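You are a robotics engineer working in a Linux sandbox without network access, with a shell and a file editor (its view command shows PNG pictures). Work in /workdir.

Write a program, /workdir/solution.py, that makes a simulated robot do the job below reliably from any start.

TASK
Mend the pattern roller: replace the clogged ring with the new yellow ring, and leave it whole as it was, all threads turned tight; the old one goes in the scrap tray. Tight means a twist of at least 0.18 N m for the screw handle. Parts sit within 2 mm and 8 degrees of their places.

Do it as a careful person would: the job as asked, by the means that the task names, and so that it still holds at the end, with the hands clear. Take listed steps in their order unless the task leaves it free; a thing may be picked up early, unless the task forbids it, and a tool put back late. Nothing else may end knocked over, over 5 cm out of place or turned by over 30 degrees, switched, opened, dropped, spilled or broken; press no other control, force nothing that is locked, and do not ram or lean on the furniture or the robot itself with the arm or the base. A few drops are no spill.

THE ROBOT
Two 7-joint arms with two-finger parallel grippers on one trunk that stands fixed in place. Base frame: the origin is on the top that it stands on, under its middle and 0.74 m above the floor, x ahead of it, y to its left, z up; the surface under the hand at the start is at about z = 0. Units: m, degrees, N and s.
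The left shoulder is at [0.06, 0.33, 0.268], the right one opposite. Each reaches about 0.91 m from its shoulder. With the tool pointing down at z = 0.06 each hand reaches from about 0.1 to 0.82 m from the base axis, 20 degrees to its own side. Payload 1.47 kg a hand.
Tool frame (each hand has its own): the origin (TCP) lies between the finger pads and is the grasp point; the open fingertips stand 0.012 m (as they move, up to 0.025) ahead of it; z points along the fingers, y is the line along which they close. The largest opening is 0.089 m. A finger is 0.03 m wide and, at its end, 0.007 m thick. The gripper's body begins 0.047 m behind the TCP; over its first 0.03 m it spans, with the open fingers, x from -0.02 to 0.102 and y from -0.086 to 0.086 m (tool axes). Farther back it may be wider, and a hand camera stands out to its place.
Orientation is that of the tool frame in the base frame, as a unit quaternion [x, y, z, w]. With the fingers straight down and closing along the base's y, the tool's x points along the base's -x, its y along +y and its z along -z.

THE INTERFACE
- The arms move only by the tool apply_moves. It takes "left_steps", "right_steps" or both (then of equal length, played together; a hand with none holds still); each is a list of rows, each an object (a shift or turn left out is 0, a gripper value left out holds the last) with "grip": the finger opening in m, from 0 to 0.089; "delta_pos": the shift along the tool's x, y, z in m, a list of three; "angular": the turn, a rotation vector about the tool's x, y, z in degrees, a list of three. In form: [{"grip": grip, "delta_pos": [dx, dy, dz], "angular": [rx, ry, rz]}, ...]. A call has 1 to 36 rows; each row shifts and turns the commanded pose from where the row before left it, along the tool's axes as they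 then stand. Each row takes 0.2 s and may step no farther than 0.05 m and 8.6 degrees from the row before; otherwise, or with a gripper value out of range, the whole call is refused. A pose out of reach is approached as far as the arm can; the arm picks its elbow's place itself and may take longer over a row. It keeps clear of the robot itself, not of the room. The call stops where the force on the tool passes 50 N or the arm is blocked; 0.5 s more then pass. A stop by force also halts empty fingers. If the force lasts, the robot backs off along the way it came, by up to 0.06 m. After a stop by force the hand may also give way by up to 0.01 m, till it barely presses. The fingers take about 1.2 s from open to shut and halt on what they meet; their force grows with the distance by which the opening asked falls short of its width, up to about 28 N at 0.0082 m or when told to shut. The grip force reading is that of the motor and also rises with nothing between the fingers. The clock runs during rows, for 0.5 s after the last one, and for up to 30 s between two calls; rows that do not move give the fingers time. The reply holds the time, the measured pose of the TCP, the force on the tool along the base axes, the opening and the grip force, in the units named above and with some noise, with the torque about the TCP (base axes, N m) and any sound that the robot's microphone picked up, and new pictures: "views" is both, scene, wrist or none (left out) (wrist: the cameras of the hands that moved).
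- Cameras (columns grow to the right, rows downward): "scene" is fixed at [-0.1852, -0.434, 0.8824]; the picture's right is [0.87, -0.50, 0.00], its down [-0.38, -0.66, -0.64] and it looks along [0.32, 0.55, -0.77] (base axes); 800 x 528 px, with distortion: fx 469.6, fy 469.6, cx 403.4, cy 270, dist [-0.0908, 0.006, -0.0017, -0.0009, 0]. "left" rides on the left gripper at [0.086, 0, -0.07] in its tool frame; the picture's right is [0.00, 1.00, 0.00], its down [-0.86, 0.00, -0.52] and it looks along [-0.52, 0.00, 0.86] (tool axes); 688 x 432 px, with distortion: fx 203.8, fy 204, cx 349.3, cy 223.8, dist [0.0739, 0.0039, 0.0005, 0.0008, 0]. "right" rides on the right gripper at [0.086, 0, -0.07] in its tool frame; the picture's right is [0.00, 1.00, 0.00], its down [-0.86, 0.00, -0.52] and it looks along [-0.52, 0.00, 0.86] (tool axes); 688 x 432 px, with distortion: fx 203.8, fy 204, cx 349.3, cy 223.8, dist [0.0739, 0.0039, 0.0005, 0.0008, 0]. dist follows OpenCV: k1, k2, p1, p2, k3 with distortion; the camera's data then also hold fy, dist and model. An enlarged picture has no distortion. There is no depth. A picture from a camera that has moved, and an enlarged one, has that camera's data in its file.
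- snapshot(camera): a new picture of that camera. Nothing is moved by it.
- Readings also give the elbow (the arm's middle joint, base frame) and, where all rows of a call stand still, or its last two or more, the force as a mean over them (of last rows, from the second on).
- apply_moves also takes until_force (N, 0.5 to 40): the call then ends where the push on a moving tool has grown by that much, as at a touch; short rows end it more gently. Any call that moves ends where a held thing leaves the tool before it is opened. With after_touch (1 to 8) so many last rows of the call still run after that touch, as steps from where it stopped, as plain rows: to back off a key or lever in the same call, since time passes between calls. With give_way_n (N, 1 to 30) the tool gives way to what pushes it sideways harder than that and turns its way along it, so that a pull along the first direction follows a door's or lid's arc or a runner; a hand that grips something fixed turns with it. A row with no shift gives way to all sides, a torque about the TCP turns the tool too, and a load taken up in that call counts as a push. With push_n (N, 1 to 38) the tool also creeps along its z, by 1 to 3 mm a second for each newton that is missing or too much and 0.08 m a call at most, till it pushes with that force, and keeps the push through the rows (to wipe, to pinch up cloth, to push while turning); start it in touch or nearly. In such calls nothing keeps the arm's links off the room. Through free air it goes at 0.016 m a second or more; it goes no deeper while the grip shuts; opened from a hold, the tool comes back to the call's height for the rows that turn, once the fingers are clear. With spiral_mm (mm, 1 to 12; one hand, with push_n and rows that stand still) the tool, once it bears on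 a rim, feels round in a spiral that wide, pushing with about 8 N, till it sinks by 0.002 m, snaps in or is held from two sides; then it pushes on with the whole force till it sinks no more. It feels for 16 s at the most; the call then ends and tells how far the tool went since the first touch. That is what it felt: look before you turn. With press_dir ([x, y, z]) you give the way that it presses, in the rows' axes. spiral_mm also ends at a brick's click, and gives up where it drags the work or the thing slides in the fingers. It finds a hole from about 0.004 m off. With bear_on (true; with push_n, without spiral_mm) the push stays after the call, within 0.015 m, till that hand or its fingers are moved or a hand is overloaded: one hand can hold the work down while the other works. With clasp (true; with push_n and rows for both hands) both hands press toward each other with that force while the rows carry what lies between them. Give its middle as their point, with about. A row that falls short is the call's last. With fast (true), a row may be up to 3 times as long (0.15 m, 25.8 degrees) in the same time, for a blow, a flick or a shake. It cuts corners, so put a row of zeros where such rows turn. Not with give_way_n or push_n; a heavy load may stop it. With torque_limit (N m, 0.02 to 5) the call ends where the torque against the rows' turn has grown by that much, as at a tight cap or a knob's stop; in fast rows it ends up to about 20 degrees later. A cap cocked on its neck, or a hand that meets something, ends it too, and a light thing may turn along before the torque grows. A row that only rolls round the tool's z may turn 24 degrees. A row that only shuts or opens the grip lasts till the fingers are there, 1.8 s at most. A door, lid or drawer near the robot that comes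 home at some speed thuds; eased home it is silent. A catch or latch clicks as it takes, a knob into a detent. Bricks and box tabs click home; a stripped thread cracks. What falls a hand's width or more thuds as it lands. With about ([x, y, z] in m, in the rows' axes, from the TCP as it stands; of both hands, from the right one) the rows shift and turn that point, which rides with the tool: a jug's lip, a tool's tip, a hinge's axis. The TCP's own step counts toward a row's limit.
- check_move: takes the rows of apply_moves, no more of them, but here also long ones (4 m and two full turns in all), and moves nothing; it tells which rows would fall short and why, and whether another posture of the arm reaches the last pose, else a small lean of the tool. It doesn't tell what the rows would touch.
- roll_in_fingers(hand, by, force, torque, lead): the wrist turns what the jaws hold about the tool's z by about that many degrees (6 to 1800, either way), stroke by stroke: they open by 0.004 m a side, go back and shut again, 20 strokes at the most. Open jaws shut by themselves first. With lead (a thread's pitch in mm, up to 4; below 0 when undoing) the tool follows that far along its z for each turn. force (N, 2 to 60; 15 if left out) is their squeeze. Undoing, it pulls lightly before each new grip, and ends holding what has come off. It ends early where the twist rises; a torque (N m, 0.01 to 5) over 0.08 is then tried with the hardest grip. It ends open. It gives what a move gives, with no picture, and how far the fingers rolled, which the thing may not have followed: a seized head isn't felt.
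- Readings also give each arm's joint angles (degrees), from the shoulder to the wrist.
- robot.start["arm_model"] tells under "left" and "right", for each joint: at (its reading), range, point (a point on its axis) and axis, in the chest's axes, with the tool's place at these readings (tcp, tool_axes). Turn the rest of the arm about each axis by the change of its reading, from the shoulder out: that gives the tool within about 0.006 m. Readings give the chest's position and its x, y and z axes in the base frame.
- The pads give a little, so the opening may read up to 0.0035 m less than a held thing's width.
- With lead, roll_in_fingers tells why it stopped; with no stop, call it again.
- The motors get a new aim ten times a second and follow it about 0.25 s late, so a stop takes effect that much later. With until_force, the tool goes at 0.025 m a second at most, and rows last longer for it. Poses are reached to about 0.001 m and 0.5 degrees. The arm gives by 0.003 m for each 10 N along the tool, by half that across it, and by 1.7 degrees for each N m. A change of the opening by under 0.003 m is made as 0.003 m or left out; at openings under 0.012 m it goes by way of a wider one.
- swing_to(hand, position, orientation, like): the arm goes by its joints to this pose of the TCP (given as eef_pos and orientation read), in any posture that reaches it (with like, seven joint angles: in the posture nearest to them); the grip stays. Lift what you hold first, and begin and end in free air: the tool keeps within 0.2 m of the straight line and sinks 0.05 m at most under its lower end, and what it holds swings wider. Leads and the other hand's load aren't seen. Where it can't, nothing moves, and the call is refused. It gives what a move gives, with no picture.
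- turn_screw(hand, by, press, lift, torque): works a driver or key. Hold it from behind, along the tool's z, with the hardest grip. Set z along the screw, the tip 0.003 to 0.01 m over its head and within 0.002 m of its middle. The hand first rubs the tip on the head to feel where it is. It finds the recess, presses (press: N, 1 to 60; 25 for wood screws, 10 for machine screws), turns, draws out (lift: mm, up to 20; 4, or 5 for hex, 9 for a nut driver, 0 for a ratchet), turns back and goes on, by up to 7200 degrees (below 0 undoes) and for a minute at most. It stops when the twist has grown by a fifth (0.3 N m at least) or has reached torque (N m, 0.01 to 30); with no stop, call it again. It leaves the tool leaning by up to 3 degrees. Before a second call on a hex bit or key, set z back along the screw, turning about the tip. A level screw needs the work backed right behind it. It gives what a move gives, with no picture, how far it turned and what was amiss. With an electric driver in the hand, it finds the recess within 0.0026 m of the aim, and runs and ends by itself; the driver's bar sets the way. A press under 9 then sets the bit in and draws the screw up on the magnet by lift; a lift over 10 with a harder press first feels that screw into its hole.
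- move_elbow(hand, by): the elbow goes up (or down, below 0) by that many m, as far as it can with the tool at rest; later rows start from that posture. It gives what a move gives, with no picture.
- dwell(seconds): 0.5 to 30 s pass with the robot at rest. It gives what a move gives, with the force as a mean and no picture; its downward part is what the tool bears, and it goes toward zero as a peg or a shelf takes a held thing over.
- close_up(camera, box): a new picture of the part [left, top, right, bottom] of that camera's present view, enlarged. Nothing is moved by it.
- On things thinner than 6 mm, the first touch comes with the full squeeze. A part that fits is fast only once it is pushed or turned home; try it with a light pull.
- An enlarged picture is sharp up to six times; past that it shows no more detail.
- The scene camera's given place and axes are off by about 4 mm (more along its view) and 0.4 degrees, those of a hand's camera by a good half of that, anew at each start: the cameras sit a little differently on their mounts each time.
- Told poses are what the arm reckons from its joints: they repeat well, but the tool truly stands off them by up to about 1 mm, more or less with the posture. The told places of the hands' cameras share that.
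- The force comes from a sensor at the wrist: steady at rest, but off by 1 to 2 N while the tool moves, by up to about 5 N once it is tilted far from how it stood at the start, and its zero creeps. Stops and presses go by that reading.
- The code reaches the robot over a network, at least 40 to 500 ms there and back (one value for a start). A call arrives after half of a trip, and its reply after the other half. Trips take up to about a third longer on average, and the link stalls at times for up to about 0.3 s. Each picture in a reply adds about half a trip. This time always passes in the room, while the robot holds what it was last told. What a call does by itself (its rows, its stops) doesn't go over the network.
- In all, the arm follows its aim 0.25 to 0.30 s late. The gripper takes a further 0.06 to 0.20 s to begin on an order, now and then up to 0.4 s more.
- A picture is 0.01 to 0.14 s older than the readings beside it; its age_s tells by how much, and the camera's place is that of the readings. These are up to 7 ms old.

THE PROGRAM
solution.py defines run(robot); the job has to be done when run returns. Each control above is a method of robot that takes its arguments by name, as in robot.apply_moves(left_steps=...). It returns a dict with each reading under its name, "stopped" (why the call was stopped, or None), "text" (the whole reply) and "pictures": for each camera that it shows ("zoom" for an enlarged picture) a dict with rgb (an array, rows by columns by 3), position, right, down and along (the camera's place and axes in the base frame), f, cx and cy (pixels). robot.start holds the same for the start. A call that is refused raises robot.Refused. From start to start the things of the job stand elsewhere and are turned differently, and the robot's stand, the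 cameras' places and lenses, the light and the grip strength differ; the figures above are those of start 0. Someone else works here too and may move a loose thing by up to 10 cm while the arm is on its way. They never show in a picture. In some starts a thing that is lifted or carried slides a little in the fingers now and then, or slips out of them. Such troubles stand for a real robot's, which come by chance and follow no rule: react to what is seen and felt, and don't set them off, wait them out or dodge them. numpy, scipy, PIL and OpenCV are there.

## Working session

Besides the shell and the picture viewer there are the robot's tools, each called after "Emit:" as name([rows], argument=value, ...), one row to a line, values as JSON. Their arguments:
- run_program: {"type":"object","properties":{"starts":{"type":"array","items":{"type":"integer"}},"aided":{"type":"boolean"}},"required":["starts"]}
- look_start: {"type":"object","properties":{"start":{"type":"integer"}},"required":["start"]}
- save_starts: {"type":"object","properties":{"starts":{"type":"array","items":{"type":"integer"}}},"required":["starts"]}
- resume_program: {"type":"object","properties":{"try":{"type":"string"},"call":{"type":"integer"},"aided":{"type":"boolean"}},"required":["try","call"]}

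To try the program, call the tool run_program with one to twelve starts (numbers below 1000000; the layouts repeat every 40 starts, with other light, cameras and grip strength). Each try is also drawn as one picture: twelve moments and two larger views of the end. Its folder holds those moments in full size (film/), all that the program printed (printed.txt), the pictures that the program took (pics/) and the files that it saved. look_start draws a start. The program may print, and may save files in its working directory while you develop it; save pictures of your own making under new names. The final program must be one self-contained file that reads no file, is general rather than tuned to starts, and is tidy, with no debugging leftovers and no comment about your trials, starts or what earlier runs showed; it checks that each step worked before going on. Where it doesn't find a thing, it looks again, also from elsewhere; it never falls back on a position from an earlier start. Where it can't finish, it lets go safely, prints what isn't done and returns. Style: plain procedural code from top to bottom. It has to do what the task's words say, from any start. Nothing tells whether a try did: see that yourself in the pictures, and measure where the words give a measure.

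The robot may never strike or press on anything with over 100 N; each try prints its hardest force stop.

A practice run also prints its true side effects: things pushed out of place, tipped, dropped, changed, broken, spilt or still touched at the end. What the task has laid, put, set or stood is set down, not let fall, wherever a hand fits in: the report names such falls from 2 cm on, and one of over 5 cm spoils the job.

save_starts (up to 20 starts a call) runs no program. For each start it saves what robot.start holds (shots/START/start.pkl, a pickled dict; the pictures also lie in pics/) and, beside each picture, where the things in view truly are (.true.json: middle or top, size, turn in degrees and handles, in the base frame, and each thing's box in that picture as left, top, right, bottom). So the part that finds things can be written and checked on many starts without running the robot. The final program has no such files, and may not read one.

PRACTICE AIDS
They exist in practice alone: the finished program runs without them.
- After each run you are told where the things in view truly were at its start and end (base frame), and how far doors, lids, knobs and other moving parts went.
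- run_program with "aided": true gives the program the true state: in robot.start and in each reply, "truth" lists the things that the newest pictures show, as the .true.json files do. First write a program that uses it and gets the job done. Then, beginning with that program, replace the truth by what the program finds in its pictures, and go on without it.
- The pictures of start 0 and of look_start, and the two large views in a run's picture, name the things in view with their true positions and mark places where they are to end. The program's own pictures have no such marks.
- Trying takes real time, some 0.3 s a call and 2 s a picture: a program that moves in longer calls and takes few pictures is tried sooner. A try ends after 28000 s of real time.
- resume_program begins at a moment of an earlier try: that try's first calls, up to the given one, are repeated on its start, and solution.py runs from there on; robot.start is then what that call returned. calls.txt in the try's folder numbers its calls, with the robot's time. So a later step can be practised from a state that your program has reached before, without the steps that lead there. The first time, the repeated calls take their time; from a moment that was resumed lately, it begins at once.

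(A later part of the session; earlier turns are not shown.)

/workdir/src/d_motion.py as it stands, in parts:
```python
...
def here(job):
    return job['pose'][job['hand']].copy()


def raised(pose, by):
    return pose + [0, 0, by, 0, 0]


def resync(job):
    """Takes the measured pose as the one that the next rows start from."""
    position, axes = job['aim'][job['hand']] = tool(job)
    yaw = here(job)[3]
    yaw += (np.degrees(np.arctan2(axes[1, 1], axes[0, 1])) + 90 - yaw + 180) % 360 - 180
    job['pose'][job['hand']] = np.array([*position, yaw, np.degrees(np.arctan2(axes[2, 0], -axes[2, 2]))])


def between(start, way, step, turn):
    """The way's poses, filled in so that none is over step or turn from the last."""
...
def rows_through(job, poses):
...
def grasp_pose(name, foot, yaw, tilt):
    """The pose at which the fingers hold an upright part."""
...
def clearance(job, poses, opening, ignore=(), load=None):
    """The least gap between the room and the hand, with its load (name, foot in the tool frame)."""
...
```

```bash
cd /workdir && grep -E "upper spacer|red ring" runs/017_start10/log.txt | cut -c1-170 | head -14; grep -E "find handle" runs/017_start3/log.txt | cut -c1-120; awk '$2>340 && $2<352' runs/017_start3/calls.txt | tr '\n' ';'; echo; awk '$2>30 && $2<50' runs/017_start30/calls.txt | tr '\n' ';'
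cat > src/x_probe.py <<'E'

def run(robot):
    job = dict(robot=robot, read=dict(robot.start), aim={}, pose={}, hand='right', side=1, leaflets=[], tray=None, axis=None, loose={})
    job['pose']['right'] = np.array([0, 0, 0, 180.0, 0]); resync(job)
    print(here(job))
    yaws = range(-60, 241, 30)
    print('yaws', list(yaws))
    for p in ((0.146, 0.262), (0.144, 0.232), (0.18, 0.33), (0.05, 0.22), (0.089, 0.014), (0.03, -0.08), (0.15, -0.25), (0.2, -0.33)):
        line = []
        for tilt in (-20, 0, 20, 40, 60):
            marks = ''
            for yaw in yaws:
                low = grasp_pose('blue ring', np.array([*p, 0]), yaw, abs(tilt)); low[4] = tilt
                text = robot.check_move(right_steps=rows_through(job, between(here(job), [raised(low, 0.17), low], 0.12, 30)))['text']
                ok = 'every row is in reach' in text
                m = 'Y' if ok else 'j' if 'at its end' in text else 's' if ('itself' in text or 'own' in text) else '?'
                if m == '?' and not job.get('said'): print(text[:300]); job['said'] = 1
                marks += m if clearance(job, [low], 0.064) > 0.002 else m.replace('Y', 'c')
            line.append(f'{tilt}:{marks}')
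        print(p, ' '.join(line))
E
cat src/a_head.py src/b_fit.py src/c_find.py src/d_motion.py src/x_probe.py > solution.py
```

```text
248s #131 measure red ring 0.59 [ 79.584  90.088 143.   ] | [0.08, 0.09, 0.152] y-88.0 t0
267s #143 load red ring 0.77 [0.786 0.    0.39 ] -0.5 ac 0.3 al -0.8 nominal [174.931 168.672  70.5  ] yaw 150.0 | [0.175, 0.169, 0.079] y-88.0 t0
271s #145 set down red ring 0.3 | [0.174, 0.169, 0.009] y-88.0 t0
280s #152 measure upper spacer 0.56 [ 80.061  90.392 134.   ] | [0.08, 0.09, 0.111] y-88.0 t0 [0.08, 0.09, 0.138] y-88.0 t0
303s #165 load upper spacer 0.63 [-0.727 -0.    -1.168] -1.5 ac 0.3 al 1.3 nominal [144.191 232.541  70.801] yaw 0.0 | [0.08, 0.09, 0.111] y-88.0 t0 [0.145, 0.232, 0.075]
308s #167 set down upper spacer 0.1 | [0.08, 0.09, 0.111] y-88.0 t0 [0.144, 0.232, 0.005] y122.0 t0
606s #351 find red ring 1.0 [0.172 0.168] | [0.174, 0.169, 0.009] y-88.0 t0
606s #351 find upper spacer 1.0 [0.144 0.234] | [0.232, 0.199, 0.005] y-58.0 t0 [0.144, 0.232, 0.005] y122.0 t0
789s #498 find red ring 1.0 [0.172 0.168] | [0.174, 0.169, 0.009] y-88.0 t0
789s #498 find upper spacer 1.0 [0.144 0.234] | [0.08, 0.09, 0.111] y-88.0 t0 [0.144, 0.232, 0.005] y122.0 t0
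849s #558 find red ring 1.0 [0.172 0.168] | [0.174, 0.169, 0.009] y-88.0 t0
849s #558 find upper spacer 1.0 [0.144 0.234] | [0.08, 0.09, 0.111] y-88.0 t0 [0.144, 0.232, 0.005] y122.0 t0
909s #618 find red ring 1.0 [0.172 0.168] | [0.174, 0.169, 0.009] y-88.0 t0
909s #618 find upper spacer 1.0 [0.144 0.234] | [0.08, 0.09, 0.111] y-88.0 t0 [0.144, 0.232, 0.005] y122.0 t0
389s #214 find handle 0.92 [0.136 0.202] | [0.135, 0.199, 0.027] y90.0 t0
791s #446 find handle 0.62 [0.146 0.264] | [0.143, 0.268, 0.016] y93.0 t94
853s #474 find handle 0.62 [0.146 0.264] | [0.143, 0.268, 0.016] y93.0 t94
914s #502 find handle 0.63 [0.146 0.264] | [0.143, 0.268, 0.016] y93.0 t94
975s #530 find handle 0.62 [0.146 0.264] | [0.143, 0.268, 0.016] y93.0 t94
1038s #558 find handle 0.61 [0.146 0.264] | [0.143, 0.268, 0.016] y93.0 t94
169 342.4 s apply_moves;170 344.2 s apply_moves;171 345.7 s apply_moves;172 347.8 s apply_moves;173 348.2 s check_move;174 348.5 s check_move;175 350.2 s apply_moves;176 351.7 s apply_moves;
12 30.3 s apply_moves;13 31.3 s apply_moves;14 31.4 s snapshot;15 31.4 s check_move;16 33.4 s apply_moves;17 34.4 s apply_moves;18 34.5 s snapshot;19 34.5 s check_move;20 36.5 s apply_moves;21 37.5 s apply_moves;22 37.5 s snapshot;23 40.3 s check_move;24 42.7 s apply_moves;25 43.7 s apply_moves;26 43.7 s close_up;27 45.3 s check_move;28 47.7 s apply_moves;29 48.7 s apply_moves;30 48.8 s close_up;31 49.8 s check_move;
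```

```bash
cd /workdir && cat build.sh && wc -l src/*.py && cat src/a_head.py src/d_motion.py
```

```text
#!/bin/sh
cd /workdir
if [ "$1" = final ]; then cat src/a_head.py src/b_fit.py src/c_find.py src/d_motion.py src/e_job.py | grep -v '#DBG' > solution.py
else cat src/a_head.py src/b_fit.py src/c_find.py src/d_motion.py src/e_job.py src/z_dbg.py > solution.py; fi
python -m py_compile solution.py && wc -l solution.py
   58 src/a_head.py
  116 src/b_fit.py
  143 src/c_find.py
  256 src/d_motion.py
  647 src/e_job.py
   17 src/stub_survey.py
   17 src/x_collect.py
   20 src/x_probe.py
   44 src/z_dbg.py
 1318 total
"""Mend the pattern roller: strip the spindle down to the clogged ring, scrap that ring,
thread on the yellow one, rebuild the stack and screw the handle tight.

A pose is [x, y, z, yaw, tilt]: yaw is the bearing of the camera's side of the hand, and
tilt raises that side from the fingers-down attitude. A part's place is the middle of its foot.
"""
import itertools

import cv2
import numpy as np
from scipy import ndimage
from scipy.spatial.transform import Rotation

UP = np.array([0.0, 0.0, 1.0])
SIDES = {'left': -1, 'right': 1}

# The parts: form, colour, outer radius, height, width in the jaws, height of the foot on the spindle.
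PARTS = {
    'handle': dict(form='handle', colour='wood', radius=0.018, height=0.054, width=0.024, seat=0.161),
    'red ring': dict(form='ring', colour='red', radius=0.024, height=0.018, width=0.048, seat=0.143),
    'upper spacer': dict(form='spacer', colour='white', radius=0.016, height=0.009, width=0.032, seat=0.134),
    'blue ring': dict(form='ring', colour='blue', radius=0.024, height=0.018, width=0.048, seat=0.116),
    'lower spacer': dict(form='spacer', colour='white', radius=0.016, height=0.009, width=0.032, seat=0.107),
    'clogged ring': dict(form='ring', colour='grey', radius=0.024, height=0.018, width=0.048, seat=0.089),
    'yellow ring': dict(form='ring', colour='yellow', radius=0.024, height=0.018, width=0.048, seat=0.089),
}
SPINDLE_TOP = 0.174
PITCH = 0.00125
THREAD_LENGTH = 0.007   # how far above its seat the loose handle rests
TIGHT = 0.25            # N m: the 0.18 asked for, with a margin for the sensor
PALM = 0.047            # from the TCP back to the gripper's body
CLEAR = 0.3             # the share of a form's edges that a picture must show
DEEP_TILT = 40.0        # keeps the palm off the spindle's tip at the lowest ring
LEAFLET_LEAN = np.radians(30)

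# The part of the table that is searched, as a grid of points.
CELL = 0.002
GRID = np.stack(np.meshgrid(np.arange(-0.08, 0.46, CELL), np.arange(-0.48, 0.48, CELL), 0.0, indexing='ij'), -1)[:, :, 0]


class Trouble(Exception):
    """A step that could not be made to work."""


def turned(axis, degrees):
    return Rotation.from_rotvec(np.asarray(axis, float) * np.radians(degrees)).as_matrix()


def bearing(degrees):
    return np.array([np.cos(np.radians(degrees)), np.sin(np.radians(degrees)), 0.0])


def attitude(yaw, tilt):
    """The tool's axes as columns."""
    c, s = np.cos(np.radians(tilt)), np.sin(np.radians(tilt))
    x, z = c * bearing(yaw) + s * UP, s * bearing(yaw) - c * UP
    return np.column_stack([x, np.cross(z, x), z])


# ---------------------------------------------------------------- moving a hand

def call(job, control, **arguments):
    """Uses one of the robot's controls and keeps its readings."""
    reply = getattr(job['robot'], control)(**arguments)
    job['read'].update(reply)
    return reply


def reading(job, name):
    return np.array(job['read'][job['hand'] + '_' + name])


def tool(job):
    """The measured TCP and the tool's axes."""
    return reading(job, 'eef_pos'), Rotation.from_quat(reading(job, 'orientation')).as_matrix()


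def here(job):
    return job['pose'][job['hand']].copy()


def raised(pose, by):
    return pose + [0, 0, by, 0, 0]


def resync(job):
    """Takes the measured pose as the one that the next rows start from."""
    position, axes = job['aim'][job['hand']] = tool(job)
    yaw = here(job)[3]
    yaw += (np.degrees(np.arctan2(axes[1, 1], axes[0, 1])) + 90 - yaw + 180) % 360 - 180
    job['pose'][job['hand']] = np.array([*position, yaw, np.degrees(np.arctan2(axes[2, 0], -axes[2, 2]))])


def between(start, way, step, turn):
    """The way's poses, filled in so that none is over step or turn from the last."""
    poses = []
    for goal in way:
        change = goal - start
        count = int(max(1, np.ceil(np.linalg.norm(change[:3]) / step), np.ceil(np.linalg.norm(change[3:]) / turn)))
        poses += [start + change * (i + 1) / count for i in range(count)]
        start = goal
    return poses


def rows_through(job, poses):
    position, axes = job['aim'][job['hand']]
    rows = []
    for pose in poses:
        new = attitude(*pose[3:])
        rows.append({'delta_pos': (axes.T @ (pose[:3] - position)).tolist(),
                     'angular': Rotation.from_matrix(axes.T @ new).as_rotvec(degrees=True).tolist()})
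        position, axes = pose[:3], new
    return rows


def move(job, way, step=0.035, turn=7.5, rest=0, **options):
    """Goes through the way's poses, then rests so many rows. Gives why it stopped early, or None."""
    poses = between(here(job), way, step, turn) + [way[-1]] * rest
    for first in range(0, len(poses), 36):
        batch = poses[first:first + 36]
        reply = call(job, 'apply_moves', **{job['hand'] + '_steps': rows_through(job, batch)}, **options)
        if reply['stopped'] or 'push_n' in options:
            resync(job)
            return reply['stopped']
        job['pose'][job['hand']] = np.array(batch[-1], float)
        job['aim'][job['hand']] = batch[-1][:3].copy(), attitude(*batch[-1][3:])
    return None


def miss(job, pose):
    """How far the tool stands from a pose: metres and degrees."""
    position, axes = tool(job)
    return np.linalg.norm(position - pose[:3]), np.degrees(Rotation.from_matrix(axes.T @ attitude(*pose[3:])).magnitude())


def settle(job, pose):
    """Brings the tool, in free air and already near, exactly to a pose."""
    move(job, [pose], step=0.015, rest=2)
    for _ in range(3):
        distance, angle = miss(job, pose)
        if distance < 0.0004 and angle < 0.35:
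            return
        resync(job)
        move(job, [pose], step=0.015, turn=4, rest=2)


def set_jaws(job, opening):
    """Gives the width at which the fingers come to rest."""
    call(job, 'apply_moves', **{job['hand'] + '_steps': [{'grip': opening}, {}, {}]})
    return float(reading(job, 'width'))


def rest_load(job):
    """The force and torque on the tool at rest."""
    move(job, [here(job)], rest=2)
    return reading(job, 'mean force'), reading(job, 'ft_torque')


def fingertip(opening):
    """How far the fingertips stand ahead of the TCP: they swing on 55 mm links."""
    return np.sqrt(0.055 ** 2 - (opening / 2 - 0.0089) ** 2) - 0.0299


def grasp_pose(name, foot, yaw, tilt):
    """The pose at which the fingers hold an upright part."""
    part = PARTS[name]
    above_foot = {'handle': 0.017, 'ring': 0.003, 'spacer': 0.0018}[part['form']]
    c, s = np.cos(np.radians(tilt)), np.sin(np.radians(tilt))
    ahead = fingertip(part['width'])
    back = ahead * s - 0.015 * c + 0.003 if tilt else 0.0
    return np.array([*(foot - back * bearing(yaw) + (above_foot + ahead * c + 0.015 * s) * UP), yaw, tilt])


# ---------------------------------------------------------------- keeping clear of the room

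def hand_balls(opening):
    """The hand and wrist as balls (x, y, z, radius) in the tool frame."""
    half, ahead = opening / 2, fingertip(opening)
    balls = [(0.086, 0, -0.074, 0.026), (0.06, 0, -0.115, 0.018), (0, 0, -0.12, 0.048), (0, 0, -0.17, 0.048),
             (0, 0, -0.25, 0.115)]
    for side in (-1, 1):
        balls += [(x, side * (half + 0.004), ahead - z, 0.004) for x in (-0.011, 0, 0.011) for z in (0.004, 0.012, 0.02)]
        balls += [(x, side * (half + 0.007), ahead - z, 0.008) for x in (-0.008, 0.008) for z in (0.028, 0.04)]
        balls += [(0, side * (half + 0.022), ahead - 0.06, 0.02), (0, side * (half / 2 + 0.032), -0.068, 0.024),
                  (0.008, side * 0.02, -0.08, 0.035)]
    return np.array(balls)


def box_gap(points, box):
    """Distance from a block (x, y, yaw, half length, half width, height) that stands on the table."""
    x, y, yaw, half_length, half_width, height = box
    local = (points - [x, y, 0]) @ turned(UP, yaw)
    out = np.stack([abs(local[..., 0]) - half_length, abs(local[..., 1]) - half_width, local[..., 2] - height], -1)
    return np.linalg.norm(np.maximum(out, 0), axis=-1) + np.minimum(out.max(-1), 0)


def post_gap(points, foot, radius, height):
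    """Distance from an upright cylinder."""
    out = np.stack([np.linalg.norm(points[..., :2] - foot[:2], axis=-1) - radius, points[..., 2] - height], -1)
    return np.linalg.norm(np.maximum(out, 0), axis=-1) + np.minimum(out.max(-1), 0)


def room_gap(job, points, ignore=()):
    """Each point's distance from the nearest thing that stands on the table."""
    gaps = [0.48 - points[..., 0], box_gap(points, (-0.02, 0, 0, 0.08, 0.035, 0.125)),
            post_gap(points, np.zeros(3), 0.048, 0.06)]
    gaps += [post_gap(points, np.array([0.06, y]), 0.065, 0.16) for y in (-0.33, 0.33)]
    for x, y, yaw, half_width in job['leaflets']:
        slope = (points - [x, y, 0]) @ (np.sin(LEAFLET_LEAN) * UP - np.cos(LEAFLET_LEAN) * bearing(yaw))
        middle = np.array([x, y, 0]) + 0.1 * bearing(yaw)
        gaps.append(np.maximum(slope, box_gap(points, (*middle[:2], yaw, 0.1, half_width, 0.267))) - 0.006)
    if job['tray'] is not None and 'tray' not in ignore:
        gaps.append(box_gap(points, (*job['tray'], 0.062, 0.052, 0.023)))
    if job['axis'] is not None and 'roller' not in ignore:
        top = max([SPINDLE_TOP] + [PARTS[name]['seat'] + PARTS[name]['height'] + 0.007 for name in job['stack']])
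        gaps += [post_gap(points, job['axis'], 0.025, top), box_gap(points, (*job['axis'][:2], 0, 0.041, 0.056, 0.009)),
                 box_gap(points, (*job['axis'][:2], 0, 0.034, 0.034, 0.045))]
    for name, foot in job['loose'].items():
        if name not in ignore:
            gaps.append(post_gap(points, foot, PARTS[name]['radius'] + 0.001, PARTS[name]['height']))
    return np.min(gaps, axis=0)


def clearance(job, poses, opening, ignore=(), load=None):
    """The least gap between the room and the hand, with its load (name, foot in the tool frame)."""
    balls = hand_balls(opening)
    if load is not None:
        part = PARTS[load[0]]
        upward = attitude(*poses[-1][3:])[2]
        forward = np.cross([0, 1, 0], upward)
        rim = circle(part['radius'] - 0.003, 0.003, 10)[:, :3] @ np.array([forward, [0, 1, 0], upward]) + load[1]
        balls = np.vstack([balls, np.column_stack([rim, np.full(len(rim), 0.003)])])
    points = np.array([pose[:3] + balls[:, :3] @ attitude(*pose[3:]).T for pose in poses])
    return (room_gap(job, points, ignore) - balls[:, 3]).min()


def in_reach(job, way):
    rows = rows_through(job, between(here(job), way, 0.12, 30))
    return 'every row is in reach' in job['robot'].check_move(**{job['hand'] + '_steps': rows})['text']


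def route(job, goal, then=(), ignore=()):
    """A low and clear way to a pose, from which the arm can go on through then; None if there is none."""
    start, opening = here(job), float(reading(job, 'width'))
    tries = 0
    for height in sorted({max(start[2], goal[2], z) for z in (0.11, 0.17, 0.23, 0.28, 0.33)}):
        leave, arrive = raised(start, height - start[2]), raised(goal, height - goal[2])
        hub = np.array([0.21, -0.03 * job['side'], *(leave[2:] + arrive[2:]) / 2])
        for across in ([arrive], [hub, arrive]):
            if clearance(job, between(leave, [leave] + across, 0.012, 6), opening, ignore, job['held']) < 0.008:
                continue
            if in_reach(job, [leave, *across, goal, *then]):
                return [leave, *across, goal]
            tries += 1
            if tries == 3:
                return None
    return None


def check_hold(job):
    """Raises Trouble if the part that should be in the fingers is gone."""
    if job['held'] is None:
        return
    name = job['held'][0]
    if float(reading(job, 'width')) < 0.6 * min(PARTS[name]['width'], PARTS[name]['height']):
        job['held'] = None
        raise Trouble('the ' + name + ' slipped out of the fingers')


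def follow(job, way):
    """Takes a planned way, and checks that the hand got to its end."""
    stopped = move(job, way, rest=2)
    check_hold(job)
    distance, angle = miss(job, way[-1])
    if stopped or distance > 0.006 or angle > 2.5:
        resync(job)
        raise Trouble('the arm did not get through (' + str(stopped) + ')')


def joint_pose(job, angles):
    """The TCP and the tool's axes at these joint angles."""
    arm = job['robot'].start['arm_model'][job['hand']]
    position, axes = np.array(arm['tcp']), np.array(arm['tool_axes']).T
    for axis, point, change in reversed(list(zip(arm['axis'], arm['point'], np.subtract(angles, arm['at'])))):
        position, axes = point + turned(axis, change) @ (position - point), turned(axis, change) @ axes
    return position + job['read']['chest position'], axes


def swing(job, angles):
    position, axes = joint_pose(job, angles)
    call(job, 'swing_to', hand=job['hand'], position=position.tolist(),
         orientation=Rotation.from_matrix(axes).as_quat().tolist(), like=angles)
    resync(job)


def park(job):
    """Takes the arm out to its own side, with its shoulder's bulge turned away from the work."""
    start, side = here(job), job['side']
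    way = [np.array([*xy, 0.42, yaw * side, 0]) for xy, yaw in (
        (start[:2], start[3] * side), ((0.36, min(start[1] * side, -0.25) * side), 150), ((0.2, -0.66 * side), 100))]
    move(job, way)
    swing(job, [-160, 0, 80, 90, 0, 90, -100])
    job['parked'].add(job['hand'])


def use_hand(job, hand):
    """Parks both arms, then brings this one over the table, always in the same posture."""
    for job['hand'], job['side'] in sorted(SIDES.items(), key=lambda arm: arm[0] == hand):
        if job['hand'] not in job['parked']:
            park(job)
    swing(job, [-60, -20, -10, 105, 0, 95, -150])
    job['parked'].remove(hand)
    side = job['side']
    follow(job, [np.array([0.36, -0.33 * side, 0.42, 150 * side, 0]), np.array([0.3, -0.1 * side, 0.38, 180 * side, 0])])
```

```bash
cd /workdir && cat src/e_job.py
```

```text
# ---------------------------------------------------------------- looking

def corrected(job, picture):
    """A hand camera's picture, with the camera at its measured place."""
    view = dict(picture, table=job['tint'].get(job['hand']))
    view['position'] = picture['position'] + tool(job)[1] @ job['mount'][job['hand']]
    return view


def glance(job):
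    move(job, [here(job)], rest=1)
    return corrected(job, job['robot'].snapshot(camera=job['hand'])['pictures'][job['hand']])


def close_look(job, point, half):
    """An enlarged picture of what lies within half of a point."""
    move(job, [here(job)], rest=1)
    position, axes = tool(job)
    lens, (start_position, start_axes) = job['robot'].start['pictures'][job['hand']], job['first'][job['hand']]
    then = start_position + start_axes @ axes.T @ (point - position)
    (u, v), (rows, columns) = project(lens, then), lens['rgb'].shape[:2]
    high = np.clip(half * lens['f'] / ((then - lens['position']) @ lens['along']), rows / 12, rows / 2)
    wide = high * columns / rows
    u, v = np.clip(u, wide, columns - wide), np.clip(v, high, rows - high)
    box = [int(round(edge)) for edge in (u - wide, v - high, u + wide, v + high)]
    view = corrected(job, job['robot'].close_up(camera=job['hand'], box=box)['pictures']['zoom'])
    keep(job, view, point)  #DBG
    return view


def overviews(job):
    """Pictures of the table from above: first from a row of places, then also from a second row."""
    views = []
    for x, tilt, sides in ((0.165, 0, (-0.12, -0.04, 0.04, 0.12)), (0.235, 20, (0.21, 0.08, -0.05, -0.18))):
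        for y in sides:
            way = route(job, np.array([x, y * job['side'], 0.33, 180 * job['side'], tilt]))
            if way is not None:
                follow(job, way)
                views.append(glance(job))
        if len(views) > 1:
            job['tint'][job['hand']] = table_tint(views)
            for view in views:
                view['table'] = job['tint'][job['hand']]
            yield views


def find_parts(job, views, names):
    """Enters where these parts stand; one that is not seen is left out."""
    before = {name: job['loose'].pop(name, None) for name in names}
    allowed = (room_gap(job, GRID + 0.012 * UP, ['tray']) > 0) & (abs(GRID[..., 1]) < 0.4)
    in_tray = box_gap(GRID, (*job['tray'], 0.06, 0.05, 0.02))
    scores = {name: agreed([likeness(view, name) for view in views]) * allowed for name in names}
    if 'red ring' in names:
        scores['red ring'] *= in_tray > 0.012
    for stayed in (True, False):
        for name in names:
            if name in job['loose'] or (stayed and before[name] is None):
                continue
            near = np.linalg.norm((GRID - before[name])[..., :2], axis=-1) < 0.015 if stayed else True
            score, foot = peak(scores[name] * near)
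            if score > 0.5:
                job['loose'][name] = foot + 0.004 * UP * (box_gap(foot, (*job['tray'], 0.06, 0.05, 0.02)) < 0)
                for other in scores.values():
                    other *= np.linalg.norm(GRID - foot, axis=-1) > 0.028
            if not stayed or score > 0.5: dbg(job, 'find', name, round(score, 2), foot[:2], name=name)  #DBG


def survey(job):
    """Finds the roller, the tray, the yellow ring, the leaflets and the bare table."""
    for views in overviews(job):
        job['leaflets'], job['axis'], job['tray'] = find_leaflets(views), find_roller(views), find_tray(views)
        bare = agreed([plan(view, paint(view, 'table'), 0.0) for view in views]) > 0.6
        job['bare'] = ndimage.distance_transform_edt(~ndimage.binary_opening(~bare, iterations=2)) * CELL
        if job['axis'] is not None and job['tray'] is not None:
            find_parts(job, views, ['yellow ring'])
            if job['loose']:
                return
    raise Trouble('the roller, the yellow ring and the tray were not all found')


def off_spindle(job):
    """The parts that should lie about."""
    return [name for name in PARTS if name not in job['stack'] and (job['held'] is None or name != job['held'][0])]


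def look_over(job):
    """Finds the tray and the loose parts anew. Gives the pictures."""
    views = []
    for views in overviews(job):
        tray = find_tray(views)
        job['tray'] = tray or job['tray']
        find_parts(job, views, off_spindle(job))
        if tray and len(job['loose']) == len(off_spindle(job)):
            break
    return views


def calibrate(job):
    """Looks at the handle from several sides, which gives its axis and yaw and the camera's true place."""
    foot, yaw, reach, swing_by = job['axis'] + PARTS['handle']['seat'] * UP, 0.0, 0.016, 45
    equations, values, yaws = [], [], []
    for view_yaw, ahead, aside in ((165, 0, 0), (130, -0.07, 0.045), (85, 0.025, 0), (40, -0.07, -0.045), (-10, 0, 0)):
        view_yaw *= job['side']
        place = foot + ahead * bearing(view_yaw) + aside * bearing(view_yaw + 90 * job['side'])
        way = route(job, np.array([*place[:2], 0.255, view_yaw, 0]))
        if way is None:
            dbg(job, 'cal unreachable', view_yaw)  #DBG
            continue
        follow(job, way)
        view = close_look(job, foot + 0.025 * UP, 0.05)
        _, seen, axes = fit(view, 'roller', foot, turned(UP, yaw), np.eye(3)[:2] * reach, UP, swing_by)
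        score, seen, axes = fit(view, 'roller', seen, axes, np.eye(3) * [0.006, 0.006, 0.009], UP, 6)
        log(job, 'cal', round(score, 2), seen * 1000)  #DBG
        if score < CLEAR:
            continue
        foot, yaw = np.array([*seen[:2], foot[2]]), np.degrees(np.arctan2(axes[1, 0], axes[0, 0]))
        reach, swing_by = 0.012, 6
        ray = seen + 0.02 * UP - view['position']
        across = np.eye(3) - 0.85 * np.outer(ray, ray) / (ray @ ray)
        equations.append(across @ np.column_stack([np.eye(3)[:, :2], -tool(job)[1]]))
        values.append(across @ (seen - foot[2] * UP))
        yaws.append(yaw)
    if len(yaws) < 3:
        raise Trouble('the handle could not be made out')
    solution = np.linalg.lstsq(np.vstack(equations), np.hstack(values), rcond=None)[0]
    dbg(job, 'calibrated', solution * 1000, 'res', abs(np.vstack(equations) @ solution - np.hstack(values)).max() * 1000, np.ptp(yaws))  #DBG
    job['axis'] = np.array([*solution[:2], 0])
    job['mount'][job['hand']] = job['mount'][job['hand']] + solution[2:]
    job['yaw']['handle'] = float(np.median(yaws))


def measure(job, name, foot, reach):
    """The foot and yaw of an upright part that should stand within reach of foot, or None."""
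    part = PARTS[name]
    view = close_look(job, foot + part['height'] * 0.6 * UP, part['height'] / 2 + 0.022 + reach)
    score, foot, axes = fit(view, part['form'], foot, np.eye(3), np.eye(3)[:2] * reach, UP, 45 * (name == 'handle'))
    log(job, 'measure', name, round(score, 2), foot * 1000, name=name)  #DBG
    if score < CLEAR:
        return None
    return foot, np.degrees(np.arctan2(axes[1, 0], axes[0, 0]))


def on_spindle(job, name):
    """Whether the part is seen at its place on the spindle, from just above it."""
    found = measure(job, name, seat_of(job, name), 0.003)
    if found is not None and name == 'handle':
        job['yaw'][name] = found[1]
    elif found is not None:
        job['axis'][:2] += (found[0] - job['axis'])[:2] / 3
    return found is not None


def measure_load(job):
    """Enters where the held part now sits in the fingers; gives how far it leans, in degrees."""
    move(job, [here(job)], rest=2)
    name, offset = job['held']
    part, (position, axes) = PARTS[name], tool(job)
    foot, upright = position + axes @ offset, turned(UP, here(job)[3])
    squeezed = upright * [1, min(1, float(reading(job, 'width')) / part['width']), 1]
    view = close_look(job, foot + part['height'] * 0.7 * UP, 0.042)
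    shifts = [0.012 * upright[:, 0], 0.0015 * upright[:, 1], 0.012 * UP]
    score, seen, part_axes = fit(view, part['form'], foot, squeezed, shifts, upright[:, 1], 18)
    lean = np.degrees(np.arcsin(part_axes[:, 2] @ upright[:, 0]))
    slide = (seen - foot) @ upright * [1, 0, 1]
    ray = (foot + part['height'] * UP - view['position']) @ upright
    along = slide @ ray / np.linalg.norm(ray)
    across = np.linalg.norm(slide - along * ray / np.linalg.norm(ray))
    log(job, 'load', name, round(score, 2), slide * 1000, round(lean, 1), f'ac {across*1000:.1f} al {along*1000:.1f}', 'nominal', foot * 1000, 'yaw', here(job)[3], name=name)  #DBG
    if score < CLEAR:
        return 90.0
    if across > 0.0022 or abs(along) > 0.007:
        dbg(job, 'SLID', name, round(score, 2), slide * 1000, round(lean, 1), 'nominal', foot * 1000, 'yaw', here(job)[3], name=name)  #DBG
        job['held'] = name, offset + axes.T @ upright @ slide
    return abs(lean)


# ---------------------------------------------------------------- handling the parts

def seat_of(job, name):
    """Where a part's foot comes to rest on the spindle; the handle's before it is screwed down."""
    return job['axis'] + (PARTS[name]['seat'] + THREAD_LENGTH * (name == 'handle')) * UP


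def opening_for(name):
    return PARTS[name]['width'] + 0.016


def close_on(job, name, foot):
    """Shuts the fingers on the part at foot."""
    width = set_jaws(job, 0.0)
    if not -0.0065 < width - PARTS[name]['width'] < 0.0025:
        set_jaws(job, max(opening_for(name), min(width + 0.008, 0.088)))
        raise Trouble('the fingers did not close on the ' + name)
    position, axes = tool(job)
    job['held'], job['tilt'] = (name, axes.T @ (foot - position)), round(here(job)[4] / DEEP_TILT) * DEEP_TILT


def let_go(job, rise):
    """Opens the fingers and lifts them off the part."""
    name, job['held'] = job['held'][0], None
    set_jaws(job, opening_for(name))
    move(job, [raised(here(job), rise)], step=0.02)


def touch_down(job, low, force):
    """Goes down to this pose or to a touch; gives how far above the pose the hand then is."""
    if move(job, [low], step=0.005, rest=1, until_force=force):
        check_hold(job)
    return here(job)[2] - low[2]


def load_pose(job, foot, yaw):
    """The pose that brings the held part's foot to this place."""
    tilt = job['tilt']
    return np.array([*(foot - attitude(yaw, tilt) @ job['held'][1]), yaw, tilt])


def yaws_near(job, yaw, every=15):
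    """The yaws within the wrist's range, nearest first."""
    yaws = [y for y in yaw + np.arange(-360, 361, every) if -60 <= y * job['side'] <= 225]
    return sorted(yaws, key=lambda y: abs(y - yaw))


def spindle_yaws(job, tilt):
    return yaws_near(job, (110 if tilt else 150) * job['side'])


def hover_for(name):
    """A height of the TCP at which the fingers clear the spindle with this part on it."""
    return 0.255 if name == 'handle' else 0.222


def go_to_spindle(job, pose_at, yaws, hover):
    """Goes to hover over the spindle, at the first yaw at which the hand can go down to pose_at(yaw)."""
    for yaw in yaws:
        low = pose_at(yaw)
        top = raised(low, hover - low[2])
        if clearance(job, between(top, [low], 0.02, 1), 0.064, ['roller']) > 0.008:
            way = route(job, top, [low])
            if way is not None:
                follow(job, way)
                return
    raise Trouble('the hand cannot get to the spindle')


def pull_off(job, name):
    """Draws the top ring or spacer off the spindle."""
    tilt = DEEP_TILT if PARTS[name]['seat'] < 0.1 else 0.0
    set_jaws(job, opening_for(name))
    go_to_spindle(job, lambda yaw: grasp_pose(name, seat_of(job, name), yaw, tilt), spindle_yaws(job, tilt), hover_for(name))
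    on_spindle(job, name)
    low = grasp_pose(name, seat_of(job, name), here(job)[3], tilt)
    settle(job, raised(low, hover_for(name) - low[2]))
    if touch_down(job, low, 8) > 0.002:
        raise Trouble('the fingers did not get round the ' + name)
    close_on(job, name, seat_of(job, name))
    job['stack'].remove(name)
    move(job, [raised(low, SPINDLE_TOP + 0.02 - PARTS[name]['seat'])], step=0.008, until_force=12)
    check_hold(job)


def way_back(job, low):
    """Down to a pose at the table and back over the work: a test that the arm is not led into a dead end."""
    middle = job['axis'][:2] if job['hand'] == job['worker'] else (0.2, 0.0)
    return [low, raised(low, 0.26 - low[2]), np.array([*middle, 0.26, 150 * job['side'], 0])]


def places_for(job):
    """Spots of bare table for the held part, the near and roomy ones first, each with a pose that stands it there."""
    name = job['held'][0]
    spots, bare = GRID[::4, ::4].reshape(-1, 3), job['bare'][::4, ::4].ravel()
    reach = np.linalg.norm(spots[:, :2] - [0.06, -0.33 * SIDES[job['worker']]], axis=1)
    room = np.minimum(room_gap(job, spots + 0.005 * UP), bare)
    if 'yellow ring' in job['loose']:
        room = np.minimum(room, np.linalg.norm(spots - job['loose']['yellow ring'], axis=1) - 0.04)
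    room -= PARTS[name]['radius']
    cost = (abs(np.linalg.norm(spots - job['axis'], axis=1) - 0.12) - 7 * np.minimum(room, 0.032)
            + 3 * np.maximum(0.3 - reach, 0) + 2 * np.maximum(0.15 - spots[:, 0], 0))
    good = (room > 0.009) & (reach > 0.235) & (reach < 0.57) & (spots[:, 0] > 0.04) & (abs(spots[:, 1]) < 0.38)
    for index in np.argsort(cost):
        if not good[index]:
            continue
        lows = [load_pose(job, spots[index], yaw) for yaw in yaws_near(job, 150 * job['side'], 30)]
        lows = [low for low in lows if clearance(job, [raised(low, z) for z in (0, 0.03, 0.07)], opening_for(name)) > 0.008]
        for low in lows[:2]:
            yield spots[index], low
        good &= np.linalg.norm(spots - spots[index], axis=1) > (0.03 if lows else 0.01)


def set_down(job, foot):
    """Lowers the held part onto what lies at the height of foot, and lets go."""
    name = job['held'][0]
    measure_load(job)
    low = load_pose(job, foot, here(job)[3])
    move(job, [raised(low, 0.03)], step=0.02)
    check_hold(job)
    above = touch_down(job, raised(low, -0.012), 3) - 0.012
    log(job, 'set down', name, round(above * 1000, 1), name=name)  #DBG
    if above > 0.008:
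        raise Trouble('something is in the way of the ' + name)
    job['loose'][name], job['yaw'][name] = foot, here(job)[3]
    let_go(job, 0.06)


def set_aside(job):
    """Stands the held part on a free spot of the table."""
    for spot, low in itertools.islice(places_for(job), 30):
        way = route(job, raised(low, 0.07), way_back(job, low))
        if way is not None:
            follow(job, way)
            set_down(job, spot)
            return
    raise Trouble('there is no free spot for the ' + job['held'][0])


def tray_below(job):
    """Whether the tray's floor shows red on either side of the held ring, between the fingers."""
    view, (position, axes) = glance(job), tool(job)
    floor = GRID[box_gap(GRID, (*job['tray'], 0.05, 0.04, 1)) < 0] + 0.012 * UP
    sights = (floor - view['position']) / np.linalg.norm(floor - view['position'], axis=1, keepdims=True)
    ring = position + axes @ job['held'][1] + 0.012 * UP - view['position']
    seen = (np.linalg.norm(np.cross(sights, ring), axis=1) > 0.029) & (abs((floor - position) @ axes[:, 1]) < 0.025)
    log(job, 'tray red', seen.sum(), sample(paint(view, 'red'), project(view, floor))[seen].mean() if seen.any() else None)  #DBG
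    return seen.sum() < 20 or sample(paint(view, 'red'), project(view, floor[seen])).mean() > 0.4


def scrap(job):
    """Sets the held ring down in the tray."""
    x, y, tray_yaw = job['tray']
    for shift in (0, 0.012, 0.02):
        spot = np.array([x, y, 0.004]) + shift * bearing(45 * job['side'])
        for yaw in yaws_near(job, 165 * job['side']):
            low = load_pose(job, spot, yaw)
            if clearance(job, [low, raised(low, 0.06)], 0.064, ['tray']) < 0.008:
                continue
            way = route(job, raised(low, 0.07), [low])
            if way is None:
                continue
            follow(job, way)
            if not tray_below(job):
                raise Trouble('the tray is no longer where it was')
            set_down(job, spot)
            return
    raise Trouble('the tray is out of reach')


def table_grasps(job, name, tilt):
    """The grasps of a loose part that keep clear of the room, the roomy ones first."""
    grasps, foot = [], job['loose'][name]
    ignore = [name] + ['tray'] * bool(foot[2])
    for yaw in yaws_near(job, job['yaw'].get(name, 135 * job['side']), 90 if name == 'handle' else 15):
        low = grasp_pose(name, foot, yaw, tilt)
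        gap = clearance(job, [raised(low, z) for z in (0, 0.025, 0.05, 0.1)], opening_for(name), ignore)
        if gap > 0.002:
            grasps.append((-min(gap, 0.005 if name in job['yaw'] else 0.01), len(grasps), low))
    return [low for _, _, low in sorted(grasps)]


def pick_up(job, name):
    """Takes a loose part from the table; gives False if this hand cannot get at it."""
    set_jaws(job, opening_for(name))
    for tilt in (DEEP_TILT, 0.0) if name == 'yellow ring' else (0.0,):
        for low in table_grasps(job, name, tilt):
            way = route(job, raised(low, 0.06), way_back(job, low))
            if way is None:
                continue
            follow(job, way)
            found = measure(job, name, job['loose'][name], 0.012)
            if found is None:
                raise Trouble('the ' + name + ' is no longer where it was')
            foot, yaw = found
            yaw = low[3] + (yaw - low[3] + 45) % 90 - 45 if name == 'handle' else low[3]
            low = grasp_pose(name, foot, yaw, tilt)
            settle(job, raised(low, 0.045))
            if touch_down(job, low, 5) > 0.002:
                raise Trouble('the fingers did not get round the ' + name)
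            close_on(job, name, foot)
            del job['loose'][name]
            move(job, [raised(low, 0.04)], step=0.015)
            check_hold(job)
            return True
    return False


def hand_over(job, name):
    """The other hand moves a part that the working hand cannot get at to a free spot."""
    use_hand(job, 'left' if job['worker'] == 'right' else 'right')
    if not pick_up(job, name):
        raise Trouble('neither hand can get at the ' + name)
    set_aside(job)
    use_hand(job, job['worker'])


def thread_on(job):
    """Lowers the held part onto the spindle, feeling for its tip, and lets go of it there."""
    name = job['held'][0]
    above_tip = job['axis'] + (SPINDLE_TOP + 0.016) * UP
    lowest = 0.0 if job['tilt'] else SPINDLE_TOP - PALM + 0.004

    def bottom(yaw, shift=0):
        seated = load_pose(job, seat_of(job, name) + shift, yaw)
        return raised(seated, max(-0.004, lowest - seated[2]))

    go_to_spindle(job, bottom, spindle_yaws(job, job['tilt']), load_pose(job, above_tip, 0)[2])
    if measure_load(job) > 7:
        set_aside(job)
        raise Trouble('the ' + name + ' sat askew in the fingers')
    yaw = here(job)[3]
    for distance, direction in [(0, 0)] + [(0.002, d) for d in (0, 180, 60, 240, 120, 300)] + [(0.004, d) for d in (0, 180, 90, 270)]:
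        shift = distance * bearing(yaw + direction)
        top = load_pose(job, above_tip - 0.01 * UP + shift, yaw)
        settle(job, top)
        above = touch_down(job, bottom(yaw, shift), 4)
        log(job, 'threaded', name, round(above * 1000, 1), rest_load(job)[0], name=name)  #DBG
        if above < 0.007:
            job['stack'].add(name)
            let_go(job, hover_for(name) - here(job)[2])
            if not on_spindle(job, name):
                job['stack'].remove(name)
                raise Trouble('the ' + name + ' is not seen on the spindle')
            return
        dbg(job, 'MISSED', name, round(above * 1000, 1), name=name)  #DBG
        move(job, [top], step=0.008)
        check_hold(job)
    set_aside(job)
    raise Trouble('the ' + name + ' did not go onto the spindle')


# ---------------------------------------------------------------- the screw handle

def roll(job, by, rise=0.0, turn=22.0, **options):
    """Turns the upright hand about the spindle, counter-clockwise from above."""
    start = here(job) * [1, 1, 1, 1, 0]
    return move(job, [start, start + [0, 0, rise, by, 0]], turn=turn, **options)


def new_grip(job, by):
    """Lets go of the handle, turns the hand by a multiple of a quarter turn, and grips again."""
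    set_jaws(job, opening_for('handle'))
    roll(job, by, rest=1)
    if abs(set_jaws(job, 0.0) - PARTS['handle']['width']) > 0.003:
        raise Trouble('the fingers did not close on the flats of the handle')


def grip_handle(job, foot, sense):
    """Grips the handle on the spindle where the wrist has the widest sweep in this sense; gives that sweep."""
    set_jaws(job, opening_for('handle'))
    for span in (180, 90):
        middle = job['yaw']['handle'] + span / 2
        for yaw in yaws_near(job, middle + 90 * round((90 * job['side'] - middle) / 90), 90):
            low, end = (grasp_pose('handle', foot, yaw + sign * span / 2, 0) for sign in (-sense, sense))
            if clearance(job, between(low, [end], 1, 10), 0.04, ['roller']) < 0.008:
                continue
            way = route(job, raised(low, 0.06), [low, end, raised(end, 0.04)])
            if way is None:
                continue
            follow(job, way)
            settle(job, raised(low, 0.05))
            if touch_down(job, low, 6) > 0.002:
                raise Trouble('the fingers did not get round the handle')
            new_grip(job, 0)
            return span
    raise Trouble('the hand cannot turn the handle')


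def unscrew(job):
    """Turns the handle till it is free, and lifts it off."""
    span = grip_handle(job, job['axis'] + PARTS['handle']['seat'] * UP, 1)
    free_height = here(job)[2] + THREAD_LENGTH
    roll(job, 10, turn=2)
    roll(job, span - 10, PITCH * span / 360)
    for _ in range(round(7 * 360 / span)):
        new_grip(job, -span)
        roll(job, span, min(PITCH * span / 360, free_height - here(job)[2]))
    set_jaws(job, opening_for('handle'))
    empty = rest_load(job)[0][2]
    resync(job)
    close_on(job, 'handle', seat_of(job, 'handle'))
    move(job, [raised(here(job), 0.009)], step=0.003, until_force=8)
    weight = empty - rest_load(job)[0][2]
    dbg(job, 'handle weighs', weight, span, name='handle')  #DBG
    if weight > 1.4:
        touch_down(job, raised(here(job), -0.009), 6)
        let_go(job, 0.06)
        raise Trouble('the handle is still on its thread')
    job['stack'].remove('handle')
    move(job, [raised(here(job), 0.015)], step=0.005, until_force=8)
    check_hold(job)


def screw_tight(job):
    """Turns the handle down its thread, slowly near the end, and then by small steps till it is tight."""
    span = grip_handle(job, seat_of(job, 'handle'), -1)
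    seated_height, last_yaw = here(job)[2] - THREAD_LENGTH, here(job)[3] - span
    free_twist, twist, small_steps = rest_load(job)[1][2], 0.0, 0
    for _ in range(150):
        if here(job)[3] < last_yaw + 2:
            new_grip(job, span)
        yaw = here(job)[3]
        if small_steps:
            roll(job, -2)
            last_twist, twist = twist, rest_load(job)[1][2] - free_twist
            small_steps = small_steps - 1 if twist < 0.08 else 10
            log(job, '  tighten', job['screwed'], twist, name='handle')  #DBG
            if min(twist, last_twist) > TIGHT:
                break
        else:
            drop = min(PITCH * (yaw - last_yaw) / 360, here(job)[2] - seated_height)
            far_to_go = job['screwed'] + span < 5.1 * 360
            small_steps = 10 * bool(roll(job, last_yaw - yaw, -drop, 22 if far_to_go else 3, torque_limit=0.1))
        job['screwed'] += yaw - here(job)[3]
        if job['screwed'] > 10 * 360:
            break
    set_jaws(job, opening_for('handle'))
    move(job, [raised(here(job), 0.07)], step=0.02)
    dbg(job, 'tight', twist, job['screwed'], name='handle')  #DBG
    if twist < TIGHT:
        raise Trouble('the handle does not get tight')
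    if job['screwed'] < 4.5 * 360:
        raise Trouble('the handle binds before it is home')


# ---------------------------------------------------------------- the job

def place_of(job, name):
    if job['held'] is not None and job['held'][0] == name:
        return 'hand'
    if name in job['stack']:
        return 'spindle'
    if name not in job['loose']:
        return None
    return 'tray' if job['loose'][name][2] else 'table'


def recover(job, name, afresh):
    """After a step went wrong: gets the hand clear, if asked in a fresh posture, and finds out where everything is."""
    resync(job)
    if job['held'] is None:
        set_jaws(job, max(opening_for(name), min(float(reading(job, 'width')), 0.088)))
    move(job, [raised(here(job), 0.05)], step=0.01, until_force=12)
    if job['held'] is None and job['hand'] != job['worker']:
        use_hand(job, job['worker'])
    elif afresh:
        use_hand(job, job['hand'])
    look_over(job)
    covered = any(PARTS[other]['seat'] >= PARTS[name]['seat'] for other in job['stack'] if other != name)
    if place_of(job, name) in (None, 'spindle') and not covered:
        hover = np.array([*job['axis'][:2], hover_for(name), 0, 0])
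        for yaw in (150, 90, 30):
            go_to_spindle(job, lambda yaw: hover + [0, 0, 0, yaw, 0], yaws_near(job, yaw * job['side']), hover[2])
            if on_spindle(job, name):
                job['stack'].add(name)
                return
        job['stack'].discard(name)


def take(job, name):
    """Gets a part into the working hand, from the spindle or from where it lies."""
    if name == 'handle' and name in job['stack']:
        unscrew(job)
    elif name in job['stack']:
        pull_off(job, name)
    elif name not in job['loose']:
        raise Trouble('the ' + name + ' is not to be seen')
    elif not pick_up(job, name):
        hand_over(job, name)
        if not pick_up(job, name):
            raise Trouble('the ' + name + ' is out of reach')


def bring(job, name, goal):
    """Takes a part to the table, the tray or the spindle; the handle is screwed tight there."""
    for attempt in range(6):
        try:
            if attempt:
                recover(job, name, attempt == 3)
            if place_of(job, name) not in (goal, 'hand'):
                take(job, name)
            if place_of(job, name) == 'hand':
                {'table': set_aside, 'tray': scrap, 'spindle': thread_on}[goal](job)
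            if (name, goal) == ('handle', 'spindle'):
                screw_tight(job)
            return
        except (Trouble, job['robot'].Refused) as trouble:
            print('Looking again:', trouble)
            dbg(job, '   at', job['read']['clock'], here(job), job['read']['stopped'], name=name)  #DBG
    raise Trouble('the ' + name + ' could not be brought to the ' + goal)


def check_result(job):
    """Looks from above whether the rings show in their order and the clogged one lies in the tray."""
    views = look_over(job)
    if place_of(job, 'clogged ring') != 'tray':
        bring(job, 'clogged ring', 'tray')
        views = look_over(job)
    at_axis = np.linalg.norm(GRID - job['axis'], axis=-1) < 0.004
    for name in ('yellow ring', 'blue ring', 'red ring'):
        part = PARTS[name]
        shown = max(facing_side(view, part['colour'], part['seat'] + 0.007, 0.023)[at_axis].max() for view in views)
        log(job, 'shows', name, shown)  #DBG
        if shown < 0.5:
            raise Trouble('the ' + name + ' does not show at its place in the roller')


def give_up(job):
    """Puts down what the hand holds, opens it and takes it up and away from the work."""
    resync(job)
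    if job['held'] is not None:
        try:
            set_aside(job)
        except (Trouble, job['robot'].Refused):
            move(job, [raised(here(job), 0.02 - here(job)[2])], step=0.005, until_force=3)
    set_jaws(job, min(float(reading(job, 'width')) + 0.016, 0.088))
    move(job, [raised(here(job), max(0.0, 0.33 - here(job)[2]))], until_force=15)


def run(robot):
    job = dict(robot=robot, read=dict(robot.start), aim={}, pose={}, first={}, mount={}, tint={}, parked=set(),
               held=None, axis=None, tray=None, leaflets=[], loose={}, yaw={}, screwed=0.0,
               stack=set(PARTS) - {'yellow ring'})
    for job['hand'], job['side'] in SIDES.items():
        job['pose'][job['hand']] = np.array([0, 0, 0, 180.0 * job['side'], 0])
        job['mount'][job['hand']] = np.zeros(3)
        job['first'][job['hand']] = tool(job)
        resync(job)
    above = ['handle', 'red ring', 'upper spacer', 'blue ring', 'lower spacer']
    steps = [(name, 'table') for name in above] + [('clogged ring', 'tray')]
    steps += [(name, 'spindle') for name in ['yellow ring'] + above[::-1]]
    try:
        use_hand(job, 'right')
        survey(job)
        job['worker'] = 'right' if job['axis'][1] > 0 else 'left'
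        if job['worker'] != job['hand']:
            use_hand(job, job['worker'])
            look_over(job)
        calibrate(job)
        while steps:
            bring(job, *steps[0])
            steps.pop(0)
        check_result(job)
        print('The roller is mended: the yellow ring is in, the handle is tight, the clogged ring is in the tray.')
    except (Trouble, robot.Refused) as trouble:
        print('Stopped:', trouble)
        for name, goal in steps:
            print('Not done:', name, 'to the', goal)
        give_up(job)
```

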